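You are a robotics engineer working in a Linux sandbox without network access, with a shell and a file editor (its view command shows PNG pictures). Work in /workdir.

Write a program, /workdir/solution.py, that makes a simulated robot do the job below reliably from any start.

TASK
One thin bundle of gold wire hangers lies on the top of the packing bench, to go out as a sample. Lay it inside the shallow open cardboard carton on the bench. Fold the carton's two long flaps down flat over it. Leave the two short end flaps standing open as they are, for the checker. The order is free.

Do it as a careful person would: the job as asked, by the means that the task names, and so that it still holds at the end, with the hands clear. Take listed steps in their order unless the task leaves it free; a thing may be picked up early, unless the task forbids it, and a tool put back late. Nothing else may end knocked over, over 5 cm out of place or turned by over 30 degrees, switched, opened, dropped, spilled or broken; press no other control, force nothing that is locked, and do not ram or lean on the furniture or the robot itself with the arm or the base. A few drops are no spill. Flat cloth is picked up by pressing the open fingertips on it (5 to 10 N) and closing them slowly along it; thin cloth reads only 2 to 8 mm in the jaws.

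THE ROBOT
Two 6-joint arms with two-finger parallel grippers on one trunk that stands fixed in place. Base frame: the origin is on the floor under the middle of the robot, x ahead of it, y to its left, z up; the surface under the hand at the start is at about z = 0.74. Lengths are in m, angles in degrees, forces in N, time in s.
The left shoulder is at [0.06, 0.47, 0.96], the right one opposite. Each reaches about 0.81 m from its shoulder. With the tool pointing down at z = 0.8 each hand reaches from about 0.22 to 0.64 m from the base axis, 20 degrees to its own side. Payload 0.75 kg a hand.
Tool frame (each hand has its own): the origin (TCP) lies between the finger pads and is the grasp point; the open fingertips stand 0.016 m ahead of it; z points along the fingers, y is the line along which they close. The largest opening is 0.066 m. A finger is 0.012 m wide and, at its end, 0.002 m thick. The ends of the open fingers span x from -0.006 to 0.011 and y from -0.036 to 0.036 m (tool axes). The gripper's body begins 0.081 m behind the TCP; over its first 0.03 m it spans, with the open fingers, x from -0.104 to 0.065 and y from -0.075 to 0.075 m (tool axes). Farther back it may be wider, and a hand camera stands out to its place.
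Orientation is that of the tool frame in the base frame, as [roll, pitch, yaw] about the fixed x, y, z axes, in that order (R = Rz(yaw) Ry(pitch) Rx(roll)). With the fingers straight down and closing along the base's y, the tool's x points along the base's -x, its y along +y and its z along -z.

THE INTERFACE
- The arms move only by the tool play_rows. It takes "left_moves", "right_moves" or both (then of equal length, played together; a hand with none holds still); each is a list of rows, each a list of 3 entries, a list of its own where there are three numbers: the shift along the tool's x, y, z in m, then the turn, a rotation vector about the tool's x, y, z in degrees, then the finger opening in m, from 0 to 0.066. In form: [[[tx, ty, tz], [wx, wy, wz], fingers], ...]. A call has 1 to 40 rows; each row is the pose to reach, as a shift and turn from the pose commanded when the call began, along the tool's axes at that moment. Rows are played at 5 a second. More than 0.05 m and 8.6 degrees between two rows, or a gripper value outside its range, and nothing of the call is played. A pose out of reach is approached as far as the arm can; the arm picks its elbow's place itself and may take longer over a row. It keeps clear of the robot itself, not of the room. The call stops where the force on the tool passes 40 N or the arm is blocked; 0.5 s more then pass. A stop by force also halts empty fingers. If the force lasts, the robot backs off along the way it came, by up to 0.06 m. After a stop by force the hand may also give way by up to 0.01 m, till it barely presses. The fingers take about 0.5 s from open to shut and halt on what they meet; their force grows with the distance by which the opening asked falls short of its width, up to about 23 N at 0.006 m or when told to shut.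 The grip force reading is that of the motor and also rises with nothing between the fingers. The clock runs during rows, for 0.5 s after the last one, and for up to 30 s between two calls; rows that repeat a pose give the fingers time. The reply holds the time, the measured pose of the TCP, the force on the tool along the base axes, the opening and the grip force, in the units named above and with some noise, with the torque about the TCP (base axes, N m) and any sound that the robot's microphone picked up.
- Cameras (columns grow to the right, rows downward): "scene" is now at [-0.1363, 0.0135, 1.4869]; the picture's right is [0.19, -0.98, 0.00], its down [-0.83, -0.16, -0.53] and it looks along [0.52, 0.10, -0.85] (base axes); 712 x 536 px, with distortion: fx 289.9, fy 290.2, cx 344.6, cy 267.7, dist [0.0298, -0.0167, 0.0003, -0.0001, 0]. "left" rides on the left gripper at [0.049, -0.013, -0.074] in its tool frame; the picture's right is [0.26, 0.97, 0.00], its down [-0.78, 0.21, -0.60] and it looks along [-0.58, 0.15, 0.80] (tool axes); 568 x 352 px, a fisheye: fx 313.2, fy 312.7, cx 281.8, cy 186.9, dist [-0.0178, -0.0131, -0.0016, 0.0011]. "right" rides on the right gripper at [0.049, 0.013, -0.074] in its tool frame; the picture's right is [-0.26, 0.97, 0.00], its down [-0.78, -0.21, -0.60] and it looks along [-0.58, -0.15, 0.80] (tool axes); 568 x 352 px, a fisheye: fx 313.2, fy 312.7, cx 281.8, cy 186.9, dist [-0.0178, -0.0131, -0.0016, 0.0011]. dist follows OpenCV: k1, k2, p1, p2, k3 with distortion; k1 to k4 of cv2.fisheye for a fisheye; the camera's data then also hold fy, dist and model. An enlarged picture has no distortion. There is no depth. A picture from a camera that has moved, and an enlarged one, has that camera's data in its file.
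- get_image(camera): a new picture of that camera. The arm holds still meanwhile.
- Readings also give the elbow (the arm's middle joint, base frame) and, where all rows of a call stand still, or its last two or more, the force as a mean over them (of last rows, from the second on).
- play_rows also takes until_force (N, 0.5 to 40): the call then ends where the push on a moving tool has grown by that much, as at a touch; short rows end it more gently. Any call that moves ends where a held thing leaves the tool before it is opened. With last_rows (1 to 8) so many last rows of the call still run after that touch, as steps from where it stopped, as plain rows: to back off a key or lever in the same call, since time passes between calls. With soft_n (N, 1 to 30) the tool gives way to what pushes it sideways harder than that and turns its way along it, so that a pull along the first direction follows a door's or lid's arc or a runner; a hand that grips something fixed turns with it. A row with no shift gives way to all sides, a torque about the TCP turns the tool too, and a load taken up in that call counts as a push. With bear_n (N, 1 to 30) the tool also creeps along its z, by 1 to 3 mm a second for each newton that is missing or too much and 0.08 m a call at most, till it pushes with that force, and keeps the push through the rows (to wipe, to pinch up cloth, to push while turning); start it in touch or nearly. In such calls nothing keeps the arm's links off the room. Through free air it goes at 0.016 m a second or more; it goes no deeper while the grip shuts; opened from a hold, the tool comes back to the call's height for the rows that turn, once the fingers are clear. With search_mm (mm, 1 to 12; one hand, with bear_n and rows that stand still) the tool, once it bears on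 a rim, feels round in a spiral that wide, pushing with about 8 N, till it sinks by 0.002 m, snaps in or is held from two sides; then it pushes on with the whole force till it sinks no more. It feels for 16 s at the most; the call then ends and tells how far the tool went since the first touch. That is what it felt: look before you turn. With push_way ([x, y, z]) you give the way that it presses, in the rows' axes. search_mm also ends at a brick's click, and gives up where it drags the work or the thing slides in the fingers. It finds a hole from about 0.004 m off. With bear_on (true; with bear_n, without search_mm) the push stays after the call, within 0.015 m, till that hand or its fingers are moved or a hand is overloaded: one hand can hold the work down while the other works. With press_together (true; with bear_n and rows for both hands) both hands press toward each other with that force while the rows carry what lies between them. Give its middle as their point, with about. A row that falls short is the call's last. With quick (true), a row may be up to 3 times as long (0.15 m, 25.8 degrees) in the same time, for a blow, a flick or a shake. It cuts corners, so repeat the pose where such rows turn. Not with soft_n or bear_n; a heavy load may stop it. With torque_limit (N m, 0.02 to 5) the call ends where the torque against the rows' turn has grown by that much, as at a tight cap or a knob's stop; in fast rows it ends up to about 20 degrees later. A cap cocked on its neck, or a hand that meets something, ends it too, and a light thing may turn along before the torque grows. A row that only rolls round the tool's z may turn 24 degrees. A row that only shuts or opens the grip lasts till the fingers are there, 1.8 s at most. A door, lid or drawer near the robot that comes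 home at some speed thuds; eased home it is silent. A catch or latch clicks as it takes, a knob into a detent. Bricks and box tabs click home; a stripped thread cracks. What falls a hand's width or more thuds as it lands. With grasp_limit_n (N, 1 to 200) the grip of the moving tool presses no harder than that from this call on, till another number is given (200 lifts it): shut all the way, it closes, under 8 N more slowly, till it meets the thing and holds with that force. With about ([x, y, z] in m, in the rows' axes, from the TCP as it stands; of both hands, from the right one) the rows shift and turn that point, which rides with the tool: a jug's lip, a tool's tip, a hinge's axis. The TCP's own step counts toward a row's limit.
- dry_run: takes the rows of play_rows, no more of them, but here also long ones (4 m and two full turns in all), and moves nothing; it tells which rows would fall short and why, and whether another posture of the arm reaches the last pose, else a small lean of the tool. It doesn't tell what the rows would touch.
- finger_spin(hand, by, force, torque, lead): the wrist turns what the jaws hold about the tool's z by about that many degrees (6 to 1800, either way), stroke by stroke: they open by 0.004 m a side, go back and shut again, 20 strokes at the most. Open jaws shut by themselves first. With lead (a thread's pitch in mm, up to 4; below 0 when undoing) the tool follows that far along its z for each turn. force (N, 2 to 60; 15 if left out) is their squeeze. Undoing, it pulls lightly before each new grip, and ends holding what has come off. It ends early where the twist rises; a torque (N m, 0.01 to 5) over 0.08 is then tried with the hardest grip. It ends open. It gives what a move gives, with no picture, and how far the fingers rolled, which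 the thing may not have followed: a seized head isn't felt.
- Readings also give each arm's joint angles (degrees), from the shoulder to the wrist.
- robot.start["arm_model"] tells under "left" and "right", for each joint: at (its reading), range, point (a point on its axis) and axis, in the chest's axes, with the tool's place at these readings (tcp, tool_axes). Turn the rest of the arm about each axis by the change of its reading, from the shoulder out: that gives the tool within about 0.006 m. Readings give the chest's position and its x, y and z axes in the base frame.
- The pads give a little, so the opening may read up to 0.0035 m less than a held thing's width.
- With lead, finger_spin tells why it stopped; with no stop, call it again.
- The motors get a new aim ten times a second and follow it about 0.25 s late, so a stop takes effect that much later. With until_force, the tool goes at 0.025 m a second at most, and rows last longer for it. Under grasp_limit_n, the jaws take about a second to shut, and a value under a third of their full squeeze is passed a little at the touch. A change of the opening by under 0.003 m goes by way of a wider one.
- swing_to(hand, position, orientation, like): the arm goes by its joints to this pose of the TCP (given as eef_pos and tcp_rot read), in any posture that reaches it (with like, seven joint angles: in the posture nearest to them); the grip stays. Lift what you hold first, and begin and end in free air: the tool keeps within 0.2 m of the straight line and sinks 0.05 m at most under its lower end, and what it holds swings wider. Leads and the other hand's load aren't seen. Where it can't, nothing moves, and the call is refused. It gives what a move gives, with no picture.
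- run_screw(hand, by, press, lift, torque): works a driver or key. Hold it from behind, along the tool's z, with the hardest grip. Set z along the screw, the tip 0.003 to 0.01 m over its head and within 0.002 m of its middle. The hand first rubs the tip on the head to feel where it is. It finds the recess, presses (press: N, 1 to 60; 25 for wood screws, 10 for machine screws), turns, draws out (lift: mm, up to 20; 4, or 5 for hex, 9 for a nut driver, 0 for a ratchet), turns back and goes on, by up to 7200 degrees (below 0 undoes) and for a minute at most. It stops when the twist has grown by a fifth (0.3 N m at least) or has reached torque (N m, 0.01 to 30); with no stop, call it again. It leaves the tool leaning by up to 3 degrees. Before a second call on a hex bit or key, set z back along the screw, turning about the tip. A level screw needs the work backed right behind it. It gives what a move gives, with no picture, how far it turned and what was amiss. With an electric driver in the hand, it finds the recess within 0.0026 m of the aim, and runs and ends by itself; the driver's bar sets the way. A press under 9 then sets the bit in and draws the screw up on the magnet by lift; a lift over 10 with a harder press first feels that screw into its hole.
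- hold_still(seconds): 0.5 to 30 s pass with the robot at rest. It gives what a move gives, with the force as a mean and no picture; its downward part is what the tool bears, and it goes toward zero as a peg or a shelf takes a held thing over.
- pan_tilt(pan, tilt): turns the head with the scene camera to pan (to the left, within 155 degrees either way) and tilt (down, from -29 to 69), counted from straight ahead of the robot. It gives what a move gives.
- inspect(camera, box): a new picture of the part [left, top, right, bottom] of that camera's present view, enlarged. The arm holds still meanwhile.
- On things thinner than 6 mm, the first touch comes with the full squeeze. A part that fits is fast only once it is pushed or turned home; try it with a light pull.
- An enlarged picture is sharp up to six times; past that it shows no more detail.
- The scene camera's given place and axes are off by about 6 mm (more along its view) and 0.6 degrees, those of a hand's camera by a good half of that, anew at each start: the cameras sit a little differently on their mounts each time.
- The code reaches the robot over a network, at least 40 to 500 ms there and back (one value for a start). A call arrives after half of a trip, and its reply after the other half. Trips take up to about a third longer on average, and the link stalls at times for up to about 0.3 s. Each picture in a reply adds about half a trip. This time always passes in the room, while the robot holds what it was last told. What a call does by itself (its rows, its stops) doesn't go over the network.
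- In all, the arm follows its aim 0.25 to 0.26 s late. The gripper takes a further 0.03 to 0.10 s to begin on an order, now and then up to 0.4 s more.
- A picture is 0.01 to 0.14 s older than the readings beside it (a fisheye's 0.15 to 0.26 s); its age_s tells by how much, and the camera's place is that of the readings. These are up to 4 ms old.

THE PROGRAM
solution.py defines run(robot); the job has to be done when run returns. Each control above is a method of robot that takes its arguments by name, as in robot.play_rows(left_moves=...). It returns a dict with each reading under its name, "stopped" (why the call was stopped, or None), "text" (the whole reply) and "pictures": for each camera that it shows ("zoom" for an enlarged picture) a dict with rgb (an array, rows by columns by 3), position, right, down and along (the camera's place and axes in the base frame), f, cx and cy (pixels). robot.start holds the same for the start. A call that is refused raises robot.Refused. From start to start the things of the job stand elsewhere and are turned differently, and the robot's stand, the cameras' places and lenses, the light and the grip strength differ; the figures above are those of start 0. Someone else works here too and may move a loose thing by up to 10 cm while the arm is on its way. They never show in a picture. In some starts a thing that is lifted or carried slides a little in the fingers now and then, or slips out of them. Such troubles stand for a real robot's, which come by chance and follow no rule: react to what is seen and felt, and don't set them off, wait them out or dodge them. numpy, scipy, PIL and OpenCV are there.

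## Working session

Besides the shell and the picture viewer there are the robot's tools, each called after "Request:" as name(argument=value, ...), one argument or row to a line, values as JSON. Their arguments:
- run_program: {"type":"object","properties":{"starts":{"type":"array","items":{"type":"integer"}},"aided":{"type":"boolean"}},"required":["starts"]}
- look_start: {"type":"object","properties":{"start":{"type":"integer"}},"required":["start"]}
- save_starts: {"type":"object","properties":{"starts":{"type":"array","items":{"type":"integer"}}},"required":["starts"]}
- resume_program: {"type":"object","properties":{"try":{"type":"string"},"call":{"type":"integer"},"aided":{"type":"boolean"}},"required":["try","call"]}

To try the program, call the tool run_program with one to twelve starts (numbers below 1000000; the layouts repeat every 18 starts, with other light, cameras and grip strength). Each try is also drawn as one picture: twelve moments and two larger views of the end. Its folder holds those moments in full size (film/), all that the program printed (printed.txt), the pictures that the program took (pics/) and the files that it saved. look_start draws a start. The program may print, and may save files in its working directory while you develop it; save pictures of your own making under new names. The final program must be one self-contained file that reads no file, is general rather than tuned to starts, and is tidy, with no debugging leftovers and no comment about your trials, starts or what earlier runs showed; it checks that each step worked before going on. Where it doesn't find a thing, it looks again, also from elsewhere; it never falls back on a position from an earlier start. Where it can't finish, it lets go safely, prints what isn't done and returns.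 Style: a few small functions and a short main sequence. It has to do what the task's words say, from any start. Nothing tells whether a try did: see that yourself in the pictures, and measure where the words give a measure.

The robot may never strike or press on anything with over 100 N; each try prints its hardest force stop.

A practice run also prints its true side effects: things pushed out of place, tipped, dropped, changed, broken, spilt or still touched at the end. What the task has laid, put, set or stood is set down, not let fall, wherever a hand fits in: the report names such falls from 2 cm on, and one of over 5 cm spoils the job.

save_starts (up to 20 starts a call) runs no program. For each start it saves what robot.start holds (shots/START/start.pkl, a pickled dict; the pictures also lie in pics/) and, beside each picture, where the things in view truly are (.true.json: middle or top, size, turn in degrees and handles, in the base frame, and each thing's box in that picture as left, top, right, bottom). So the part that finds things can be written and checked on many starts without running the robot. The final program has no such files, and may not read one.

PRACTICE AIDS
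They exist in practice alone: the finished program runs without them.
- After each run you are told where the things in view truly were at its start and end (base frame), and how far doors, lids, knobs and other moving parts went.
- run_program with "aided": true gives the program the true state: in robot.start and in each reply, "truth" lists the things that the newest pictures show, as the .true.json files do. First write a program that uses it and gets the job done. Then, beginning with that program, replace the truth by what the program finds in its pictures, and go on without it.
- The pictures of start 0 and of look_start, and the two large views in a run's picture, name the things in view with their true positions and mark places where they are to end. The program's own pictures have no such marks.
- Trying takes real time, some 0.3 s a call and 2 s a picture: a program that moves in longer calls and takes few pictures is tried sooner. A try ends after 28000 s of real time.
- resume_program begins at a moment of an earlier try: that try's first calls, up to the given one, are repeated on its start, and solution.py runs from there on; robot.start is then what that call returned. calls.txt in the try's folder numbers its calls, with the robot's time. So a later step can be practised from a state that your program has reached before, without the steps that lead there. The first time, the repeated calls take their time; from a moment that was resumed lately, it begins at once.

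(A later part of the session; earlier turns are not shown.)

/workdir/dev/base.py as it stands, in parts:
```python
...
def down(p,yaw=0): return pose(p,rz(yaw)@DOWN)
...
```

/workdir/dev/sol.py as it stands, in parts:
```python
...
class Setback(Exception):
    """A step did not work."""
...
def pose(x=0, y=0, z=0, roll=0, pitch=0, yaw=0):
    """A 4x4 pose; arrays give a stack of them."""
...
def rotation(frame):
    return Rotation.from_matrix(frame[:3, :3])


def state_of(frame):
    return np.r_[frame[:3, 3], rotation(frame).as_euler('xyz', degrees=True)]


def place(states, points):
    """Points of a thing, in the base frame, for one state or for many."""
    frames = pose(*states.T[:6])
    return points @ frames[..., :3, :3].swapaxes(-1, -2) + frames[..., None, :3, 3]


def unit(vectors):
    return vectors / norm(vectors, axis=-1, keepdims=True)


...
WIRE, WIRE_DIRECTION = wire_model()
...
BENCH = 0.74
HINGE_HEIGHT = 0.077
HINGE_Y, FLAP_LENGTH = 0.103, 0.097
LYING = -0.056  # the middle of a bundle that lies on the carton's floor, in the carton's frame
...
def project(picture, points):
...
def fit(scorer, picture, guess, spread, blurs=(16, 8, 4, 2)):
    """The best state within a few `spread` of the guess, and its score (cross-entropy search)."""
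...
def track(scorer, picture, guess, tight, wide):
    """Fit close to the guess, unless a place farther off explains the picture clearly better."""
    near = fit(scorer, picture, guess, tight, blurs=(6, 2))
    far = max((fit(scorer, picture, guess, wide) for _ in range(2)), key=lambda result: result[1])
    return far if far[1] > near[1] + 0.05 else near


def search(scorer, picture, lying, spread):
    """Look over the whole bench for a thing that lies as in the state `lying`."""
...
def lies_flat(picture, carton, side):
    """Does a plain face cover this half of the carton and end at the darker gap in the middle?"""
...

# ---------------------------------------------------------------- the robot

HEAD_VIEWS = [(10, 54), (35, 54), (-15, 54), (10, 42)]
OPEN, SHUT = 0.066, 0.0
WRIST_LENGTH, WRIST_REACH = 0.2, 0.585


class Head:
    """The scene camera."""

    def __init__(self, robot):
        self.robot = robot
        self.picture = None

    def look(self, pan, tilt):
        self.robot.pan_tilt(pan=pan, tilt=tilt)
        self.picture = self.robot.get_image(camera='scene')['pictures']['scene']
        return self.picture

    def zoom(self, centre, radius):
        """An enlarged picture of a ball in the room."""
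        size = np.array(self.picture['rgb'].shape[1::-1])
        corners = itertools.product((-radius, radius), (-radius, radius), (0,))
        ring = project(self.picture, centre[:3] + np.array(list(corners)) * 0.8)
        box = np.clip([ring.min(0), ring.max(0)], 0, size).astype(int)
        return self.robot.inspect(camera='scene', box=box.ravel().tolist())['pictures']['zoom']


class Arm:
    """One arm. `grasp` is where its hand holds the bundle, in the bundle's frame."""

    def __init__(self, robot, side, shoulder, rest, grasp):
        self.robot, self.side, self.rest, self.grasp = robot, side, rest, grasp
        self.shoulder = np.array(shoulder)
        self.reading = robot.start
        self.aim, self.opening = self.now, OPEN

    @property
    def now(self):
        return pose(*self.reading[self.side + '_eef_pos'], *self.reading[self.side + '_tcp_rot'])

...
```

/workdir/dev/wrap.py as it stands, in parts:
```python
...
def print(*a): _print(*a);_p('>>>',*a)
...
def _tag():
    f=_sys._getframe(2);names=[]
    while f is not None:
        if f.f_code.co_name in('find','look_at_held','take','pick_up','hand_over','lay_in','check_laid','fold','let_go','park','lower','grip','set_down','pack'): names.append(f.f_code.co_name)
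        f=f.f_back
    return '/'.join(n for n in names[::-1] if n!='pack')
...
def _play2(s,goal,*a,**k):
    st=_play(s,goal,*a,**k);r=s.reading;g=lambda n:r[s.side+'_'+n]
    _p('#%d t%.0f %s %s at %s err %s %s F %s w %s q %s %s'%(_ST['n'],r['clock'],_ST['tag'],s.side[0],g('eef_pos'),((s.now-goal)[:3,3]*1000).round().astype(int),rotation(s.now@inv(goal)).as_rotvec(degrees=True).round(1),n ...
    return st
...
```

```bash
cd /workdir/dev; cp sol.py sol_v1.py; python - <<'E'
s=open('sol.py').read()
head=s[:s.index('# ---------------------------------------------------------------- the robot')]
new='''# ---------------------------------------------------------------- the robot

OPEN, SHUT = 0.066, 0.0
WRIST_LENGTH, WRIST_REACH = 0.2, 0.585


class Head:
    """The scene camera."""

    def __init__(self, robot):
        self.robot = robot
        self.picture = None

    def look(self, pan, tilt):
        self.robot.pan_tilt(pan=pan, tilt=tilt)
        self.picture = self.robot.get_image(camera='scene')['pictures']['scene']
        return self.picture

    def zoom(self, centre, half):
        """An enlarged picture of a level square in the room."""
        size = np.array(self.picture['rgb'].shape[1::-1])
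        corners = np.array(list(itertools.product((-half, half), (-half, half), (0,))))
        pixels = project(self.picture, centre[:3] + corners)
        box = np.r_[np.clip(pixels.min(0), 0, size - 60), np.clip(pixels.max(0), 60, size)]
        return self.robot.inspect(camera='scene', box=box.astype(int).tolist())['pictures']['zoom']


class Arm:
    """One arm. `grasp` is where its hand holds the bundle, in the bundle's frame."""

    def __init__(self, robot, side, shoulder, rest, grasp):
        self.robot, self.side, self.rest, self.grasp = robot, side, rest, grasp
        self.shoulder = np.array(shoulder)
        self.reading = robot.start
        self.aim, self.opening = self.now, OPEN
        self.depot = None  # a pose of the hand from which what it holds can be set down

    @property
    def now(self):
        return pose(*self.reading[self.side + '_eef_pos'], *self.reading[self.side + '_tcp_rot'])

    @property
    def holding(self):
        return self.opening == SHUT and self.reading[self.side + '_grip_width'] > 0.003

    def stretch(self, frame):
        """The distance from shoulder to wrist with the hand at this pose."""
        return norm((frame @ [0, 0, -WRIST_LENGTH, 1])[:3] - self.shoulder)

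    def wait(self):
        self.reading = self.robot.hold_still(seconds=0.5)

    def picture(self):
        self.wait()
        return self.robot.get_image(camera=self.side)['pictures'][self.side]

    def play(self, goal, step, rows=1):
        """Go straight to a pose in one call; tell why it was stopped, if it was."""
        change = inv(self.aim) @ goal
        shift, turn = change[:3, 3], rotation(change).as_rotvec(degrees=True)
        rows = int(np.clip(np.ceil(max(norm(shift) / step, norm(turn) / (250 * step))), rows, 40))
        moves = [[(shift * k / rows).tolist(), (turn * k / rows).tolist(), self.opening]
                 for k in range(1, rows + 1)]
        self.reading = self.robot.play_rows(**{self.side + '_moves': moves})
        self.aim = self.now if self.reading['stopped'] else goal
        return self.reading['stopped']

    def move(self, goal, step=0.03):
        """Go to a pose. Joint friction alone can trip the force stop, so go on more slowly."""
        held = self.holding
        for slower in (1, 2, 3, 3, 3):
            stopped = self.play(goal, step / slower)
            if held and not self.holding:
                raise Setback('the bundle slipped out of the %s hand' % self.side)
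            if not stopped:
                return
        raise Setback('the %s arm is blocked' % self.side)

    def steer(self, goal, step=0.012):
        """Go the rest of the way to a pose, making up for how far the soft arm trails its aim."""
        self.move(goal @ inv(self.now) @ self.aim, step)

    def grip(self, opening):
        self.opening = opening
        self.play(self.aim, 0.01, rows=4)

    def lower(self, limit):
        """Go down in small steps until the hand no longer follows."""
        for _ in range(round(limit / 0.006)):
            if (self.now - self.aim)[2, 3] > 0.013 or self.play(pose(z=-0.006) @ self.aim, 0.004):
                return

    def rise(self):
        if self.aim[2, 3] < 1.0:
            self.move(pose(z=1.0 - self.aim[2, 3]) @ self.aim, 0.02)

    def park(self):
        self.rise()
        self.opening = OPEN
        self.move(self.rest)


# ---------------------------------------------------------------- finding the things

HEAD_VIEWS = [(10, 54), (35, 54), (-15, 54), (10, 42)]
BUNDLE_ON_BENCH = np.array([0, 0, BENCH + 0.014, 0, 0, 0])
CARTON_ON_BENCH = np.array([0, 0, BENCH + HINGE_HEIGHT, 0, 0, 0, -20, -20, -30, -30])
# How far off a guess may be, for each number of the state.
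BUNDLE_TIGHT = np.array([0.005, 0.005, 0.003, 1.5, 1.5, 1.5])
BUNDLE_LOOSE = np.array([0.015, 0.015, 0.008, 3, 3, 5])
BUNDLE_SWUNG = np.array([0.015, 0.015, 0.015, 8, 14, 7])
CARTON_TIGHT = np.array([0.006, 0.006, 0.002, 0.2, 0.2, 1.5, 3, 3, 2, 2])
CARTON_LOOSE = np.array([0.03, 0.03, 0.005, 0.5, 0.5, 6, 10, 10, 10, 10])
# The least score of a thing in plain view, and of one that is partly hidden.
CLEARLY_SEEN, PARTLY_SEEN = 0.3, 0.15


def find(head, name, scorer, lying, spread, half):
    """Search the bench for a thing, turning the head elsewhere as long as it is not seen."""
    for view in HEAD_VIEWS:
        state = search(scorer, head.look(*view), lying, spread)
        state, score = fit(scorer, head.zoom(state, half), state, spread, blurs=(8, 4, 2))
        if score > CLEARLY_SEEN:
            return state
    raise Setback('the %s was not found' % name)


def find_carton(head):
    return find(head, 'carton', carton_score, CARTON_ON_BENCH, CARTON_LOOSE, 0.3)


def find_bundle(head):
    return pose(*find(head, 'bundle', bundle_score, BUNDLE_ON_BENCH, BUNDLE_LOOSE, 0.24))


def follow_carton(picture, carton):
    carton, score = track(carton_score, picture, carton, CARTON_TIGHT, CARTON_LOOSE)
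    if score < CLEARLY_SEEN:
        raise Setback('the carton is not where it stood')
    return carton


def look_at_held(head, arm):
    """The pose of the bundle that hangs in this hand."""
    arm.wait()
    guess = state_of(arm.now @ inv(arm.grasp) @ pose(roll=7))
    state, score = track(bundle_score, head.zoom(guess, 0.24), guess, BUNDLE_LOOSE, BUNDLE_SWUNG)
    if score < PARTLY_SEEN or not arm.holding:
        raise Setback('the bundle is not seen in the %s hand' % arm.side)
    return pose(*state)


def is_laid(head, carton):
    """Does the whole bundle lie inside the carton, well below its rim?"""
    picture = head.zoom(carton, 0.3)
    frame = pose(*follow_carton(picture, carton)[:6])
    fits = [track(bundle_score, picture, state_of(frame @ pose(z=LYING, yaw=turn)),
                  BUNDLE_TIGHT, BUNDLE_SWUNG) for turn in (0, 180)]
    state, score = max(fits, key=lambda result: result[1])
    top = place(state_of(inv(frame) @ pose(*state)), WIRE)[:, 2].max()
    return score > PARTLY_SEEN and top < -0.02


# ---------------------------------------------------------------- the steps

HANDOVER = pose(0.31, 0.01, 1.02, -9, -4, -105)


def take(arm, bundle, back):
    """Home in on the bundle with the hand's camera, from `back` (a shift of the bundle), and grip it."""
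    for _ in range(3):
        state, score = fit(bundle_score, arm.picture(), state_of(bundle), [0.012] * 3 + [3] * 3)
        if score < 0.2:
            raise Setback('the bundle is not in front of the %s hand' % arm.side)
        bundle = pose(*state)
        above = bundle @ pose(*back) @ arm.grasp
        if norm((above - arm.now)[:3, 3]) < 0.008:
            break
        arm.steer(above)
    for share in (0.4, 0):
        arm.steer(bundle @ pose(*np.multiply(back, share)) @ arm.grasp)
    arm.grip(SHUT)
    if not arm.holding:
        raise Setback('the %s hand closed on nothing' % arm.side)


def set_down(arm):
    """Take the bundle back to the hand's depot, lower it until it rests, and let go."""
    arm.rise()
    arm.move(pose(z=0.22) @ arm.depot, 0.02)
    arm.move(pose(z=0.03) @ arm.depot, 0.012)
    arm.lower(0.09)
    arm.grip(0.03)


def pick_up(head, arms):
    """Lift the bundle by one shoulder, with the arm that reaches it more easily."""
    bundle = find_bundle(head)
    arm = min(arms, key=lambda arm: arm.stretch(bundle @ arm.grasp))
    if arm.stretch(bundle @ arm.grasp) > WRIST_REACH:
        raise Setback('the bundle is out of reach')
    arm.move(pose(z=0.2) @ bundle @ arm.grasp)
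    arm.opening = 0.055
    arm.move(pose(z=0.055) @ bundle @ arm.grasp, 0.02)
    take(arm, bundle, (0, 0, 0.055))
    arm.depot = arm.aim
    arm.move(pose(z=0.05) @ arm.aim, 0.012)
    arm.move(pose(z=0.2) @ arm.aim, 0.02)
    if look_at_held(head, arm)[2, 2] < np.cos(np.radians(25)):
        set_down(arm)
        raise Setback('the bundle hung askew')


def hand_over(head, giver, taker):
    """Pass the bundle on; the taker grips its other shoulder."""
    giver.move(HANDOVER @ giver.grasp, 0.02)
    bundle = look_at_held(head, giver)
    back = (0.026, -0.012, 0.058)
    taker.move(bundle @ pose(0.1, -0.012, 0.095) @ taker.grasp)
    taker.move(bundle @ pose(*back) @ taker.grasp, 0.02)
    take(taker, bundle, back)
    giver.grip(0.05)
    giver.move(giver.aim @ pose(z=-0.08))
    giver.park()


def in_carton(carton, turn, lead, shift, height, tilt):
    """A pose of the bundle over its place, tilted and shifted toward the side that leads."""
    return (pose(*carton[:3], yaw=carton[5] + turn)
            @ pose(0, -lead * shift, LYING + height, roll=lead * tilt))


def easiest_way_in(arm, carton):
    """The bundle's turn in the carton, and whether its bar (+1) or its hook (-1) goes in first."""
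    def effort(way):
        bundle = in_carton(carton, *way, 0, 0.245, 15)
        twist = rotation(inv(HANDOVER) @ bundle).magnitude()
        return arm.stretch(bundle @ arm.grasp) + 0.03 * (way[1] < 0) + (twist > np.radians(135))
    return min(itertools.product((0, 180), (1, -1)), key=effort)


def lay_in(head, arm, carton):
    """Lower the bundle one side first, slide that side to its wall, then let the other side down."""
    way = easiest_way_in(arm, carton)
    arm.depot = in_carton(carton, *way, 0, 0, 0) @ arm.grasp
    hold = inv(look_at_held(head, arm)) @ arm.now
    arm.move(in_carton(carton, *way, -0.006, 0.245, 15) @ hold, 0.02)
    for height in (0.19, 0.14, 0.10, 0.07):
        arm.wait()
        picture = head.zoom(carton[:3] + [0, 0, 0.06], 0.3)
        before, carton = carton, follow_carton(picture, carton)
        if norm((carton - before)[:2]) > 0.025 or abs(carton - before)[5] > 8:
            raise Setback('the carton has moved')
        guess = state_of(arm.now @ inv(hold))
        state, score = track(bundle_score, picture, guess, BUNDLE_TIGHT, BUNDLE_SWUNG)
        if score > PARTLY_SEEN:
            hold = inv(pose(*state)) @ arm.now
        arm.steer(in_carton(carton, *way, -0.006, height, 15) @ hold)
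    for height, tilt in ((0.06, 15), (0.04, 12), (0.02, 6), (0.008, 1)):
        arm.steer(in_carton(carton, *way, 0.008, height, tilt) @ hold, 0.007)
    arm.lower(0.036)
    arm.grip(0.03)
    arm.park()


def pack(head, left, right):
    """Get the bundle into the carton from wherever it is; return the carton's state."""
    carton = find_carton(head)
    if not (left.holding or right.holding):
        if is_laid(head, carton):
            return carton
        pick_up(head, (left, right))
    if left.holding:
        hand_over(head, left, right)
    lay_in(head, right, carton)
    if not is_laid(head, carton):
        raise Setback('the bundle does not lie on the floor of the carton')
    return carton


def fingertip(arm, point, heading):
    """The pose that puts the shut fingertips at a point, leaning only as much as the reach needs."""
    toward = unit((arm.shoulder - point) * [1, 1, 0])
    for lean in range(45):
        frame = pose(*point)
        frame[:3, :3] = Rotation.from_rotvec(lean * np.cross((0, 0, 1), toward), degrees=True).as_matrix()
        frame = frame @ pose(z=0.016, roll=180, yaw=heading)
        if arm.stretch(frame) < WRIST_REACH:
            break
    return frame


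def fold(head, arms, carton, side):
    """Sweep one long flap (side +1 or -1) over with a shut hand and press it flat."""
    index = 6 if side > 0 else 7
    carton = follow_carton(head.zoom(carton, 0.3), carton)
    splay = np.radians(max(10, -carton[index]))
    outside, low = HINGE_Y + FLAP_LENGTH * np.sin(splay) + 0.04, 0.075 * np.cos(splay) - 0.017

    def effort(choice):
        arm, x = choice
        point = place(carton, np.array([[x, side * outside, 0]]))[0]
        crowded = max(0, min(point[0] - 0.33, -0.15 - point[1]))  # toward the stacked boxes
        return norm(point - arm.shoulder) + 0.5 * abs(x) + 3 * crowded

    arm, x = min(itertools.product(arms, (-0.14, -0.07, 0, 0.07, 0.14)), key=effort)
    heading = carton[5] + 90 * np.sign(pose(*carton[:6])[:3, 1] @ (arm.shoulder - carton[:3]))
    path = [(x, outside, 0.2), (x, outside, 0.125), (x, outside, low), (x, 0.12, 0.06),
            (0.9 * x, 0.07, 0.06), (0.8 * x, 0.045, 0.04), (0.7 * x, 0.04, 0.012)]
    arm.grip(SHUT)
    for k, point in enumerate(place(carton, np.array(path) * [1, side, 1])):
        arm.move(fingertip(arm, point, heading), 0.03 if k < 2 else 0.015)
    arm.lower(0.048)
    arm.park()
    carton[index] = 90
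    picture = head.zoom(carton, 0.3)
    carton = follow_carton(picture, carton)
    if not lies_flat(picture, carton, side):
        raise Setback('a long flap does not lie flat')
    return carton


def retreat(arm):
    """Clear the work: a loaded hand rises and keeps hold, an empty one goes to its rest."""
    arm.wait()
    if arm.holding:
        arm.rise()
    else:
        arm.grip(0.05)
        arm.move(arm.aim @ pose(z=-0.05))
        arm.park()


def persist(arms, tries, step, *arguments):
    """Do a step, and begin it anew after a setback."""
    for left_over in reversed(range(tries)):
        try:
            return step(*arguments)
        except Setback as setback:
            print('Setback:', setback)
            for arm in arms[::-1]:
                retreat(arm)
            if not left_over:
                raise


def run(robot):
    head = Head(robot)
    left = Arm(robot, 'left', (0.06, 0.47, 0.96), pose(0.3, 0.45, 1.08, 180, 0, 180),
               pose(-0.026, 0.005, 0.001, 180, -25, 25))
    right = Arm(robot, 'right', (0.06, -0.47, 0.96), pose(0.2, -0.33, 1.12, 180, 0, 180),
                pose(0.028, 0.004, 0.002, 180, 28, -25))
    arms = (left, right)
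    try:
        right.park()
        left.park()
        carton = persist(arms, 5, pack, head, left, right)
        for side in sorted((1, -1), key=lambda side: side * np.sin(np.radians(carton[5]))):
            carton = persist(arms, 3, fold, head, arms, carton, side)
        print('Done.')
    except Setback as setback:
        print('Not done:', setback)
'''
open('sol.py','w').write(head+new)
w=open('wrap.py').read()
w=w.replace("'check_laid','fold','let_go'","'is_laid','fold','retreat'").replace("F %s w %s q","F %s w %s/%s q").replace("g('grip_width'),np","g('grip_width'),g('finger_force'),np")
w=w.replace("('STOP '+st) if st","('STOP '+st[:75]) if st")
open('wrap.py','w').write(w)
E
cat sol.py wrap.py > ../solution.py; cd ..; python -c "import solution"
```

```text
(no output)
```

Request:
run_program(
  starts=[37,48,47],
  aided=true,
)

```text
start 37: the program ran to its end; ended at 214 s after 99 calls; force stops 0; side effects: none; picture: runs/013_start37/film.png
truly, at the start (base frame, m): thin hanger bundle middle [0.378, 0.453, 0.754], turned -90.0 degrees; sample carton top [0.492, -0.063, 0.748], turned -71.0 degrees; sample carton back flap middle [0.597, -0.028, 0.864], turned to -10.0 degrees (shut 90.0, open 0.0); sample carton front flap middle [0.379, -0.101, 0.862], turned to -20.0 degrees (shut 90.0, open 0.0); sample carton left flap middle [0.417, 0.159, 0.853], turned to -30.0 degrees (shut 90.0, open 0.0); marker pen middle [0.41, 0.255, 0.749], turned -35.0 degrees; rubber stamp middle [0.5, 0.25, 0.779], turned -90.0 degrees; sample carton middle [0.492, -0.063, 0.777], turned -71.0 degrees; lot card middle [0.415, 0.385, 0.74], turned -87.0 degrees; print key middle [0.659, 0.262, 0.832], slid to -0.0 (shut 0.0, open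 0.003); sample carton right flap middle [0.567, -0.285, 0.853], turned to -30.0 degrees (shut 90.0, open 0.0); printer power switch middle [0.658, 0.327, 0.834], slid to 0.0 (shut 0.0, open 0.016); sponge middle [0.53, 0.435, 0.756]; old returns label middle [0.45, -0.51, 1.011], turned -86.0 degrees; wire hanger middle [0.725, -0.035, 0.887], turned -90.0 degrees
truly, at the end (base frame, m): thin hanger bundle middle [0.498, -0.057, 0.761], turned -71.0 degrees; sample carton back flap middle [0.548, -0.044, 0.817], turned to 89.7 degrees (shut 90.0, open 0.0); sample carton front flap middle [0.443, -0.078, 0.817], turned to 90.0 degrees (shut 90.0, open 0.0); old returns label middle [0.45, -0.51, 1.011], turned -86.0 degrees; lot card middle [0.415, 0.385, 0.74], turned -87.0 degrees; sponge middle [0.53, 0.435, 0.756]; sample carton left flap middle [0.422, 0.161, 0.853], turned to -30.0 degrees (shut 90.0, open 0.0); marker pen middle [0.41, 0.255, 0.749], turned -35.0 degrees; rubber stamp middle [0.5, 0.25, 0.779], turned -90.0 degrees; printer power switch middle [0.658, 0.327, 0.834], slid to 0.0 (shut 0.0, open 0.016); sample carton right flap middle [0.57, -0.283, 0.853], turned to -30.0 degrees (shut 90.0, open 0.0); wire offcut middle [0.613, 0.606, 0.745], turned -90.0 degrees; sealed cardboard box middle [0.548, -0.572, 0.942], turned -92.0 degrees
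truly, parts that move: sample carton back flap turns from 90 (shut) to 0 (open) degrees: -10 at the start, -19 to 90 on the way, 89.7 at the end; sample carton front flap turns from 90 (shut) to 0 (open) degrees: -20 at the start, -20 to 90.3 on the way, 90 at the end; sample carton left flap turns from 90 (shut) to 0 (open) degrees: -30 at the start, -30 to -29.9 on the way, -30 at the end; print key slides from 0 (shut) to 3 (open) mm: -0 at the start, -0 to -0 on the way, -0 at the end; sample carton right flap turns from 90 (shut) to 0 (open) degrees: -30 at the start, -30 to -30 on the way, -30 at the end; printer power switch slides from 0 (shut) to 16 (open) mm: 0 at the start, 0 to 0 on the way, 0 at the end; label drawer slides from 0 (shut) to 340 (open) mm: 0 at the start, 0 to 0 on the way, 0 at the end; printer lid turns from 0 (shut) to 105 (open) degrees: -0 at the start, -0 to -0 on the way, -0 at the end
Done.

start 48: the program ran to its end; ended at 200 s after 96 calls; force stops 1, the hardest at 40 N; side effects: none; picture: runs/013_start48/film.png
truly, at the start (base frame, m): thin hanger bundle middle [0.478, 0.503, 0.754], turned -90.0 degrees; sample carton top [0.472, -0.033, 0.748], turned 9.0 degrees; sample carton back flap middle [0.455, 0.077, 0.864], turned to -10.0 degrees (shut 90.0, open 0.0); sample carton front flap middle [0.491, -0.151, 0.862], turned to -20.0 degrees (shut 90.0, open 0.0); sample carton left flap middle [0.241, -0.07, 0.853], turned to -30.0 degrees (shut 90.0, open 0.0); sample carton middle [0.472, -0.033, 0.777], turned 9.0 degrees; marker pen middle [0.51, 0.305, 0.749], turned -35.0 degrees; spares drawer middle [0.381, -0.24, 0.621], slid to 0.0 (shut 0.0, open 0.34); old returns label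 middle [0.55, -0.46, 1.011], turned -86.0 degrees; sample carton right flap middle [0.703, 0.004, 0.853], turned to -30.0 degrees (shut 90.0, open 0.0); rubber stamp middle [0.6, 0.3, 0.779], turned -90.0 degrees
truly, at the end (base frame, m): thin hanger bundle middle [0.49, -0.04, 0.761], turned -171.0 degrees; sample carton back flap middle [0.471, 0.011, 0.817], turned to 90.0 degrees (shut 90.0, open 0.0); sample carton front flap middle [0.488, -0.098, 0.817], turned to 89.7 degrees (shut 90.0, open 0.0); lot card middle [0.513, 0.434, 0.74], turned -87.0 degrees; sample carton left flap middle [0.248, -0.08, 0.853], turned to -30.1 degrees (shut 90.0, open 0.0); marker pen middle [0.51, 0.305, 0.749], turned -35.0 degrees; old returns label middle [0.55, -0.46, 1.011], turned -86.0 degrees; rubber stamp middle [0.6, 0.3, 0.779], turned -90.0 degrees; sponge middle [0.63, 0.485, 0.756]
truly, parts that move: sample carton back flap turns from 90 (shut) to 0 (open) degrees: -10 at the start, -10 to 90.3 on the way, 90 at the end; sample carton front flap turns from 90 (shut) to 0 (open) degrees: -20 at the start, -20 to 90.2 on the way, 89.7 at the end; sample carton left flap turns from 90 (shut) to 0 (open) degrees: -30 at the start, -30.1 to -30 on the way, -30.1 at the end; spares drawer slides from 0 (shut) to 340 (open) mm: 0 at the start, 0 to 0 on the way, 0 at the end; sample carton right flap turns from 90 (shut) to 0 (open) degrees: -30 at the start, -30.1 to -30 on the way, -30.1 at the end; printer power switch slides from 0 (shut) to 16 (open) mm: 0 at the start, 0 to 0 on the way, 0 at the end; print key slides from 0 (shut) to 3 (open) mm: -0 at the start, -0 to -0 on the way, -0 at the end; label drawer slides from 0 (shut) to 340 (open) mm: 0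 at the start, 0 to 0 on the way, 0 at the end
Done.

start 47: the program ran to its end; ended at 236 s after 105 calls; force stops 6, the hardest at 49 N; side effects: none; picture: runs/013_start47/film.png
truly, at the start (base frame, m): thin hanger bundle middle [0.428, 0.503, 0.754], turned -90.0 degrees; sample carton top [0.459, -0.129, 0.748], turned 150.0 degrees; sample carton back flap middle [0.403, -0.225, 0.864], turned to -10.0 degrees (shut 90.0, open 0.0); sample carton front flap middle [0.519, -0.026, 0.862], turned to -20.0 degrees (shut 90.0, open 0.0); sample carton right flap middle [0.257, -0.011, 0.853], turned to -30.0 degrees (shut 90.0, open 0.0); old returns label middle [0.5, -0.46, 1.011], turned -86.0 degrees; marker pen middle [0.46, 0.305, 0.749], turned -35.0 degrees; rubber stamp middle [0.55, 0.3, 0.779], turned -90.0 degrees; sample carton middle [0.459, -0.129, 0.777], turned 150.0 degrees; sample carton left flap middle [0.661, -0.248, 0.853], turned to -30.0 degrees (shut 90.0, open 0.0); lot card middle [0.465, 0.435, 0.74], turned -87.0 degrees
truly, at the end (base frame, m): thin hanger bundle middle [0.47, -0.11, 0.761], turned -20.0 degrees; sample carton back flap middle [0.446, -0.161, 0.817], turned to 89.9 degrees (shut 90.0, open 0.0); sample carton front flap middle [0.485, -0.057, 0.817], turned to 89.7 degrees (shut 90.0, open 0.0); lot card middle [0.465, 0.435, 0.74], turned -87.0 degrees; old returns label middle [0.5, -0.46, 1.011], turned -86.0 degrees; marker pen middle [0.46, 0.305, 0.749], turned -35.0 degrees; rubber stamp middle [0.55, 0.3, 0.779], turned -90.0 degrees; sponge middle [0.58, 0.485, 0.756]; sample carton right flap middle [0.246, -0.027, 0.853], turned to -30.0 degrees (shut 90.0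, open 0.0)
truly, parts that move: sample carton back flap turns from 90 (shut) to 0 (open) degrees: -10 at the start, -61.8 to 89.9 on the way, 89.9 at the end; sample carton front flap turns from 90 (shut) to 0 (open) degrees: -20 at the start, -20.3 to 90.1 on the way, 89.7 at the end; sample carton right flap turns from 90 (shut) to 0 (open) degrees: -30 at the start, -30 to -29.9 on the way, -30 at the end; sample carton left flap turns from 90 (shut) to 0 (open) degrees: -30 at the start, -30 to -29.9 on the way, -30 at the end; printer power switch slides from 0 (shut) to 16 (open) mm: 0 at the start, 0 to 0 on the way, 0 at the end; print key slides from 0 (shut) to 3 (open) mm: -0 at the start, -0 to -0 on the way, -0 at the end
Setback: the bundle slipped out of the right hand
Done.
```

```bash
cd /workdir; cat > dev/show.sh <<'E'
#!/bin/bash
# show.sh run pattern
grep -E "$2" /workdir/runs/$1/dev.txt | sed -E 's/ z\[[^]]*\]//; s/, (None|-30.0|-30.1|-29.9), (None|-30.0|-30.1|-29.9)\]/]/; s/stopped in (row [0-9]+) \([a-z ]*\): the /\1 /; s/force on the tool passed its l[a-z 0-9(]*/force/; s/  +/ /g; s/\[ /[/g' | cut -c1-${3:-230}
E
chmod +x dev/show.sh; for s in 37 47 48; do dev/show.sh 013_start$s 'take/grip|pick_up l.*\-1[0-9]\] w|hand_over/grip' 200; done; dev/show.sh 013_start47 '^#.*(lay_in|retreat|pick_up.* r |STOP)|>>>|is_laid'; dev/show.sh 013_start48 '^#.*(lay_in)|STOP'
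```

```text
#16 t41 pick_up/take/grip l at [0.3886, 0.4789, 0.7678] err [4 -3 5] [-0.8 -0.7 0.2] F [1 2 6] w 0.0067/22.6 q [-17 22 133 58 32 48] | B [0.378, 0.453, 0.754] -90.0 tilt 0 C [0.492, -0.063] -71.0 fl [
#18 t45 pick_up l at [0.3835, 0.4839, 0.9964] err [-1 2 -16] [-1.3 2. -0.6] F [2 0 -17] w 0.0111/22.4 q [-18 -8 116 28 71 90] 
#36 t76 hand_over/take/grip r at [0.2991, -0.0184, 0.99] err [-4 0 2] [-0.4 -0.1 0.6] F [-5 -10 0] w 0.0069/23.4 q [70 12 96 -32 44 29] | B [0.313, 0.017, 0.986] -99.0 tilt 16 C [0.492, -0.063] -71.0 
#37 t77 hand_over/grip l at [0.3213, 0.0347, 1.011] err [0 1 -7] [0.6 -0.1 -0.2] F [-4 6 -4] w 0.0495/0.2 q [52 18 79 21 67 147] | B [0.316, 0.016, 0.972] -102.0 tilt 23 C [0.492, -0.063] -71.0 fl [-1
#16 t40 pick_up/take/grip l at [0.4342, 0.5257, 0.7581] err [-1 -7 0] [-1.2 0.1 -0.3] F [-6 -2 7] w 0.0072/19.9 q [-22 30 118 44 39 56] | B [0.429, 0.503, 0.754] -90.0 tilt 0 C [0.459, -0.129] 150.0 f
#17 t41 pick_up l at [0.4276, 0.5255, 0.7902] err [-7 -7 -18] [-1.6 1.8 -1. ] F [3 0 -19] w 0.0089/19.6 q [-22 25 118 38 45 63] 
#18 t44 pick_up l at [0.433, 0.5321, 0.9857] err [-2 0 -22] [-1.7 2.2 -1. ] F [3 0 -16] w 0.0089/20.3 q [-22 5 102 26 75 84] 
#33 t70 hand_over/take/grip r at [0.3104, -0.01, 1.0287] err [2 1 5] [0.6 -0.3 -1. ] F [3 5 9] w 0.007/19.6 q [66 18 75 -12 66 16] | B [0.311, 0.013, 1.011] -102.0 tilt 6 C [0.459, -0.129] 150.0 fl [-
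#34 t72 hand_over/grip l at [0.3236, 0.0378, 1.011] err [2 4 -7] [1.2 -0.4 -0.6] F [1 -2 1] w 0.0498/0.1 q [51 18 79 21 67 147] | B [0.314, 0.011, 0.994] -108.0 tilt 31 C [0.459, -0.129] 150.0 fl [-10
#19 t42 pick_up/take/grip l at [0.4764, 0.5334, 0.7551] err [-4 -7 4] [-1.6 0.4 -0.3] F [-2 0 0] w 0.0252/0.1 q [-20 35 107 40 43 60] STOP row 1 force| B [0.473, 0.5, 0.754] -90.0 tilt 0 C [0.472, -0.
#20 t43 pick_up l at [0.4694, 0.5318, 0.7876] err [-7 -2 -18] [-0.3 1.6 -1.1] F [11 3 -18] w 0.0074/33.2 q [-20 30 108 36 48 65] 
#21 t46 pick_up l at [0.4746, 0.5338, 0.9821] err [-2 0 -23] [-0.6 2.5 -0.7] F [-1 -1 -17] w 0.0075/32.7 q [-20 12 93 26 77 85] 
#36 t72 hand_over/take/grip r at [0.3099, -0.0241, 0.991] err [-1 3 3] [0. -0.2 0.4] F [0 0 5] w 0.0066/33.2 q [61 13 90 -1 49 3] | B [0.311, 0.006, 0.99] -100.0 tilt 4 C [0.472, -0.033] 9.0 fl [-10.0
#37 t73 hand_over/grip l at [0.3171, 0.034, 1.0051] err [-5 0 -13] [2.2 0.3 -0.2] F [-7 9 -7] w 0.0494/0.1 q [52 18 79 20 68 149] | B [0.311, 0.005, 0.978] -102.0 tilt 6 C [0.472, -0.033] 9.0 fl [-10.
 #6 pic zoom is_laid B [0.428, 0.503, 0.754] -90.0 tilt 0 C [0.459, -0.129] 150.0 fl [-10.0, -20.0]
#39 t84 lay_in r at [0.4795, -0.122, 0.998] err [-10 8 -8] [-1.5 -0.8 -4.9] F [-14 -6 -3] w 0.0122/20.1 q [28 57 16 36 114 -83] | B [0.454, -0.112, 0.983] -32.0 tilt 22 C [0.459, -0.129] 150.0 fl [-10.0, -20.0]
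#42 t93 lay_in r at [0.4805, -0.1231, 0.9946] err [-25 15 26] [6.6 0.4 -6.7] F [-10 -2 0] w 0.0122/19.8 q [28 58 14 36 116 -83] | B [0.455, -0.113, 0.98] -32.0 tilt 21 C [0.459, -0.129] 150.0 fl [-10.0, -20.0]
#45 t104 lay_in r at [0.4936, -0.1298, 0.9094] err [-29 20 23] [6.4 0.5 -7.2] F [0 -1 0] w 0.0122/19.9 q [30 65 15 27 113 -87] | B [0.468, -0.123, 0.893] -31.0 tilt 14 C [0.459, -0.129] 150.0 fl [-10.0, -20.0]
#48 t113 lay_in r at [0.4959, -0.1264, 0.8584] err [-29 24 12] [5.8 1.4 -7. ] F [21 12 0] w 0.0124/19.7 q [30 66 22 24 106 -92] | B [0.47, -0.119, 0.841] -31.0 tilt 15 C [0.459, -0.129] 150.0 fl [-10.0, -20.0]
#51 t122 lay_in r at [0.4943, -0.1285, 0.8374] err [-31 26 9] [5.5 1.8 -6.6] F [26 16 -2] w 0.0133/19.8 q [30 66 26 24 102 -94] | B [0.469, -0.121, 0.82] -31.0 tilt 18 C [0.459, -0.129] 150.0 fl [-10.0, -20.3]
#52 t123 lay_in r at [0.4887, -0.1347, 0.8129] err [-31 34 -7] [4.2 3.5 -6. ] F [-27 -15 -1] w 0.0128/19.6 q [30 65 33 23 99 -96] STOP row 3 force| B [0.463, -0.128, 0.795] -31.0 tilt 14 C [0.459, -0.129] 150.0 fl [-10.0, -20.3]
#53 t126 lay_in r at [0.5073, -0.1559, 0.8208] err [-13 13 1] [1.5 1. -1.8] F [-20 -8 -1] w 0.0135/19.9 q [29 71 18 18 108 -98] | B [0.483, -0.151, 0.801] -28.0 tilt 16 C [0.476, -0.145] 151.0 fl [-10.0, -20.3]
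#54 t127 lay_in r at [0.4967, -0.159, 0.7881] err [-4 -2 -19] [-1. 1.7 1.6] F [-32 -17 0] w 0.0112/20.0 q [29 71 26 19 104 -98] STOP row 3 force| B [0.471, -0.156, 0.769] -28.0 tilt 4 C [0.467, -0.152] 152.0 fl [-10.0, -20.3]
#55 t129 lay_in r at [0.4941, -0.1606, 0.78] err [-6 -4 -27] [-1.5 2.2 0.8] F [-2 -2 0] w 0.01/20.1 q [29 71 28 19 102 -98] STOP row 6 force| B [0.468, -0.158, 0.761] -28.0 tilt 0 C [0.466, -0.153] 152.0 fl [-10.0, -20.3]
#56 t131 lay_in r at [0.494, -0.1609, 0.78] err [-7 -4 -27] [-1.3 2.1 0.5] F [1 0 -1] w 0.0099/19.6 q [29 70 30 19 101 -98] STOP row 11 force| B [0.468, -0.158, 0.761] -28.0 tilt 0 C [0.466, -0.153] 152.0 fl [-10.0, -20.3]
#57 t135 lay_in r at [0.4949, -0.1614, 0.7812] err [-6 -5 -26] [-1.3 1.9 0.4] F [-1 0 0] w 0.01/20.4 q [28 70 30 19 101 -98] STOP row 13 force| B [0.468, -0.158, 0.762] -28.0 tilt 1 C [0.466, -0.153] 152.0 fl [-10.0, -20.3]
#58 t138 lay_in r at [0.4963, -0.1597, 0.7863] err [-4 -3 -21] [-1.1 1.7 0.2] F [-8 -5 -6] w 0.011/20.1 q [28 70 29 19 102 -97] | B [0.47, -0.157, 0.767] -27.0 tilt 3 C [0.466, -0.153] 152.0 fl [-10.0, -20.3]
#59 t139 lay_in r at [0.4968, -0.1462, 0.8109] err [2 -8 3] [1.1 -1.3 0.7] F [6 3 0] w 0.0/13.7 q [30 70 22 20 105 -93] STOP row 3 held thing left the tool; the commanded | B [0.469, -0.15, 0.761] -26.0 tilt 0 C [0.465, -0.149] 15
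>>> Setback: the bundle slipped out of the right hand
#61 t142 retreat/grip r at [0.4963, -0.1461, 0.8104] err [-1 0 0] [0. 0.1 0. ] F [-20 -11 -1] w 0.0501/0.1 q [30 70 23 20 105 -93] | B [0.469, -0.15, 0.761] -26.0 tilt 0 C [0.465, -0.149] 153.0 fl [-10.0, -20.3]
#62 t143 retreat r at [0.4994, -0.1459, 0.8238] err [-19 7 -32] [0.4 -0.4 0.1] F [7 4 3] w 0.0501/0.1 q [30 71 18 20 108 -92] 
#63 t144 retreat/park r at [0.4949, -0.1496, 0.8548] err [-24 3 -145] [-0.3 0.7 0.2] F [-3 0 -4] w 0.0501/0.1 q [30 71 13 21 115 -90] 
#64 t148 retreat/park r at [0.1819, -0.3272, 0.9835] err [-18 3 -137] [0.9 -1.1 0.1] F [8 8 4] w 0.066/0.0 q [50 -32 134 0 77 50] 
#66 t151 retreat/grip l at [0.2982, 0.4494, 1.0772] err [-2 -1 -3] [-0.8 0.5 0.2] F [-4 0 -2] w 0.05/0.1 q [4 -22 109 1 94 4] | B [0.448, -0.151, 0.761] -19.0 tilt 0 C [0.444, -0.15] 161.0 fl [-26.2, -20.3]
#67 t152 retreat l at [0.2958, 0.4501, 1.126] err [-4 0 -4] [-0.7 0.4 0.1] F [-8 0 -9] w 0.05/0.1 q [4 -22 99 1 103 4] 
#68 t153 retreat/park l at [0.3003, 0.4499, 1.0778] err [0 0 -2] [-0.7 1.1 0.3] F [9 0 6] w 0.0658/0.1 q [4 -22 108 1 94 4] 
 #72 pic zoom is_laid B [0.448, -0.151, 0.761] -19.0 tilt 0 C [0.444, -0.15] 161.0 fl [-26.2, -20.3]
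#94 t218 fold r at [0.3043, -0.2983, 0.7569] err [-38 -53 -135] [0.2 -0.6 -0.1] F [5 7 4] w 0.0015/2.4 q [35 20 133 0 27 -35] STOP row 3 force| B [0.469, -0.111, 0.761] -20.0 tilt 0 C [0.465, -0.109] 160.0 fl [-61.8, 89.9]
>>> Done.
#19 t42 pick_up/take/grip l at [0.4764, 0.5334, 0.7551] err [-4 -7 4] [-1.6 0.4 -0.3] F [-2 0 0] w 0.0252/0.1 q [-20 35 107 40 43 60] STOP row 1 force| B [0.473, 0.5, 0.754] -90.0 tilt 0 C [0.472, -0.033] 9.0 fl [-10.0, -20.0]
#42 t84 lay_in r at [0.4495, -0.0436, 0.99] err [-4 -1 -14] [-1.9 1.2 0.7] F [-16 -20 -8] w 0.008/33.2 q [50 29 65 -8 62 68] | B [0.477, -0.033, 0.986] -171.0 tilt 15 C [0.472, -0.033] 9.0 fl [-10.0, -20.0]
#45 t94 lay_in r at [0.4557, -0.043, 0.9518] err [-1 -2 -9] [-1.3 1.2 0.4] F [1 1 0] w 0.008/33.3 q [51 30 72 -12 52 71] | B [0.483, -0.033, 0.949] -171.0 tilt 15 C [0.472, -0.033] 9.0 fl [-10.0, -20.0]
#48 t103 lay_in r at [0.4525, -0.0419, 0.8969] err [-2 -3 -9] [-1.4 1. 0.1] F [-3 -4 0] w 0.008/33.2 q [51 33 78 -15 44 74] | B [0.48, -0.032, 0.894] -171.0 tilt 14 C [0.472, -0.033] 9.0 fl [-10.0, -20.0]
#51 t112 lay_in r at [0.4544, -0.0386, 0.8574] err [-2 -2 -7] [-1.5 0.9 0.1] F [1 2 0] w 0.008/32.9 q [51 37 79 -16 39 76] | B [0.482, -0.029, 0.855] -171.0 tilt 14 C [0.472, -0.033] 9.0 fl [-10.0, -20.0]
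#54 t121 lay_in r at [0.4522, -0.0378, 0.8241] err [-4 -1 -7] [-1.5 1. 0.4] F [0 0 0] w 0.0081/32.8 q [51 40 81 -17 35 77] | B [0.48, -0.028, 0.819] -171.0 tilt 15 C [0.472, -0.033] 9.0 fl [-10.0, -20.0]
#55 t122 lay_in r at [0.4534, -0.0523, 0.8077] err [-6 -1 -13] [-1.7 1.5 0.6] F [3 7 1] w 0.0083/33.2 q [50 40 84 -18 32 76] | B [0.482, -0.042, 0.798] -171.0 tilt 14 C [0.473, -0.039] 9.0 fl [-10.0, -20.0]
#56 t123 lay_in r at [0.4566, -0.057, 0.7957] err [-5 -5 -11] [-1.7 1.4 0.6] F [-12 -16 0] w 0.0081/32.7 q [50 42 83 -22 33 80] | B [0.485, -0.047, 0.786] -171.0 tilt 11 C [0.475, -0.045] 9.0 fl [-10.0, -20.0]
#57 t124 lay_in r at [0.4576, -0.0528, 0.7769] err [-3 -6 -7] [-1.6 0.7 0.8] F [-13 -18 2] w 0.0088/33.0 q [52 46 78 -28 38 83] | B [0.486, -0.044, 0.767] -171.0 tilt 3 C [0.475, -0.045] 9.0 fl [-10.0, -20.0]
#58 t126 lay_in r at [0.4582, -0.0502, 0.7717] err [0 -3 4] [-0.6 0.2 0.6] F [-14 -19 10] w 0.0083/33.2 q [53 49 74 -30 43 84] | B [0.486, -0.042, 0.761] -171.0 tilt 0 C [0.476, -0.045] 9.0 fl [-10.0, -20.0]
#59 t127 lay_in/lower r at [0.4595, -0.0492, 0.7714] err [1 -2 10] [-0.7 -0.2 0.7] F [-15 -18 16] w 0.0083/33.7 q [53 49 74 -31 43 84] | B [0.488, -0.041, 0.761] -171.0 tilt 0 C [0.477, -0.044] 9.0 fl [-10.0, -20.0]
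#60 t128 lay_in/lower r at [0.4608, -0.0476, 0.7715] err [2 0 16] [-0.4 -0.7 0.7] F [-16 -18 21] w 0.0084/32.9 q [54 49 74 -31 43 85] | B [0.489, -0.039, 0.761] -171.0 tilt 0 C [0.478, -0.042] 9.0 fl [-10.0, -20.0]
#61 t129 lay_in/grip r at [0.4615, -0.0429, 0.77] err [3 4 15] [0.5 -0.8 0.5] F [-8 -10 13] w 0.0305/0.2 q [54 50 73 -31 42 85] | B [0.489, -0.039, 0.761] -171.0 tilt 0 C [0.478, -0.042] 9.0 fl [-10.0, -20.0]
#62 t132 lay_in/park r at [0.4585, -0.0476, 0.9742] err [0 0 -26] [-2.1 1.7 -0. ] F [1 1 -7] w 0.0303/0.1 q [54 36 56 -21 73 68] | B [0.489, -0.039, 0.761] -171.0 tilt 0 C [0.478, -0.042] 9.0 fl [-10.0, -20.0]
#63 t136 lay_in/park r at [0.2032, -0.3256, 1.119] err [3 4 -1] [-0.3 -0.1 0.1] F [6 9 6] w 0.0658/0.0 q [46 -28 105 0 103 45] | B [0.489, -0.039, 0.761] -171.0 tilt 0 C [0.478, -0.042] 9.0 fl [-10.0, -20.0]grep: warning: stray \ before -
grep: warning: stray \ before -
grep: warning: stray \ before -
```

```bash
cd /workdir/dev; cat > e7.py <<'E'

def run(robot):
    head = Head(robot)
    left = Arm(robot, 'left', (0.06, 0.47, 0.96), pose(0.3, 0.45, 1.08, 180, 0, 180), None)
    left.park()
    F=open('dev.txt','w',buffering=1)
    def tr():
        r=robot.get_image(camera='scene');o={}
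        for t in r['truth']:
            if t['name']=='thin hanger bundle': o.update(t)
        return o
    head.look(25,54)
    for z,s,lean in [(0.001,0,25),(0.005,0,25),(-0.003,0,25),(-0.007,0,25),(-0.003,0.01,25),(-0.003,-0.008,25),(-0.003,0,10),(-0.003,0,35),(-0.003,0.02,25),(0.001,0,0)]:
        b=tr();bundle=pose(*b['centre'],yaw=b['yaw'])
        left.grasp=pose(-0.026-s*0.906,0.005-s*0.42,z,180,-lean,25)
        try:
            left.opening=0.055
            left.move(pose(z=0.12)@bundle@left.grasp,0.03)
            left.move(pose(z=0.055)@bundle@left.grasp,0.02)
            take(left,bundle,(0,0,0.055))
            g=left.now;d=left.aim
            pic=left.picture()
            st,sc=fit(bundle_score,pic,state_of(left.now@inv(left.grasp)),[0.006]*3+[2]*3,blurs=(8,4,2))
            rel=state_of(inv(pose(*st))@left.now)
            w0=left.reading['left_grip_width']
            left.move(pose(z=0.05)@left.aim,0.012);w1=left.reading['left_grip_width']
            left.move(pose(z=0.07)@left.aim,0.012);left.wait()
            b=tr()
            F.write('z %s s %s lean %s: readz %.4f rel %s sc %.2f w %s %s %s F %s tilt %s yaw %s z %s\n'%(z,s,lean,g[2,3],(rel*[1000,1000,1000,1,1,1]).round(0),sc,w0,w1,left.reading['left_grip_width'],left.reading['left_finger_force'],b.get('tilt'),b['yaw'],b['foot_top_z']))
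            left.move(pose(z=0.01)@d,0.01);left.lower(0.02)
        except Setback as e:
            F.write('z %s s %s lean %s: %s\n'%(z,s,lean,e))
        left.grip(0.04);left.move(pose(z=0.15)@left.aim)
E
cat sol.py e7.py > ../solution.py
```

```text
(no output)
```

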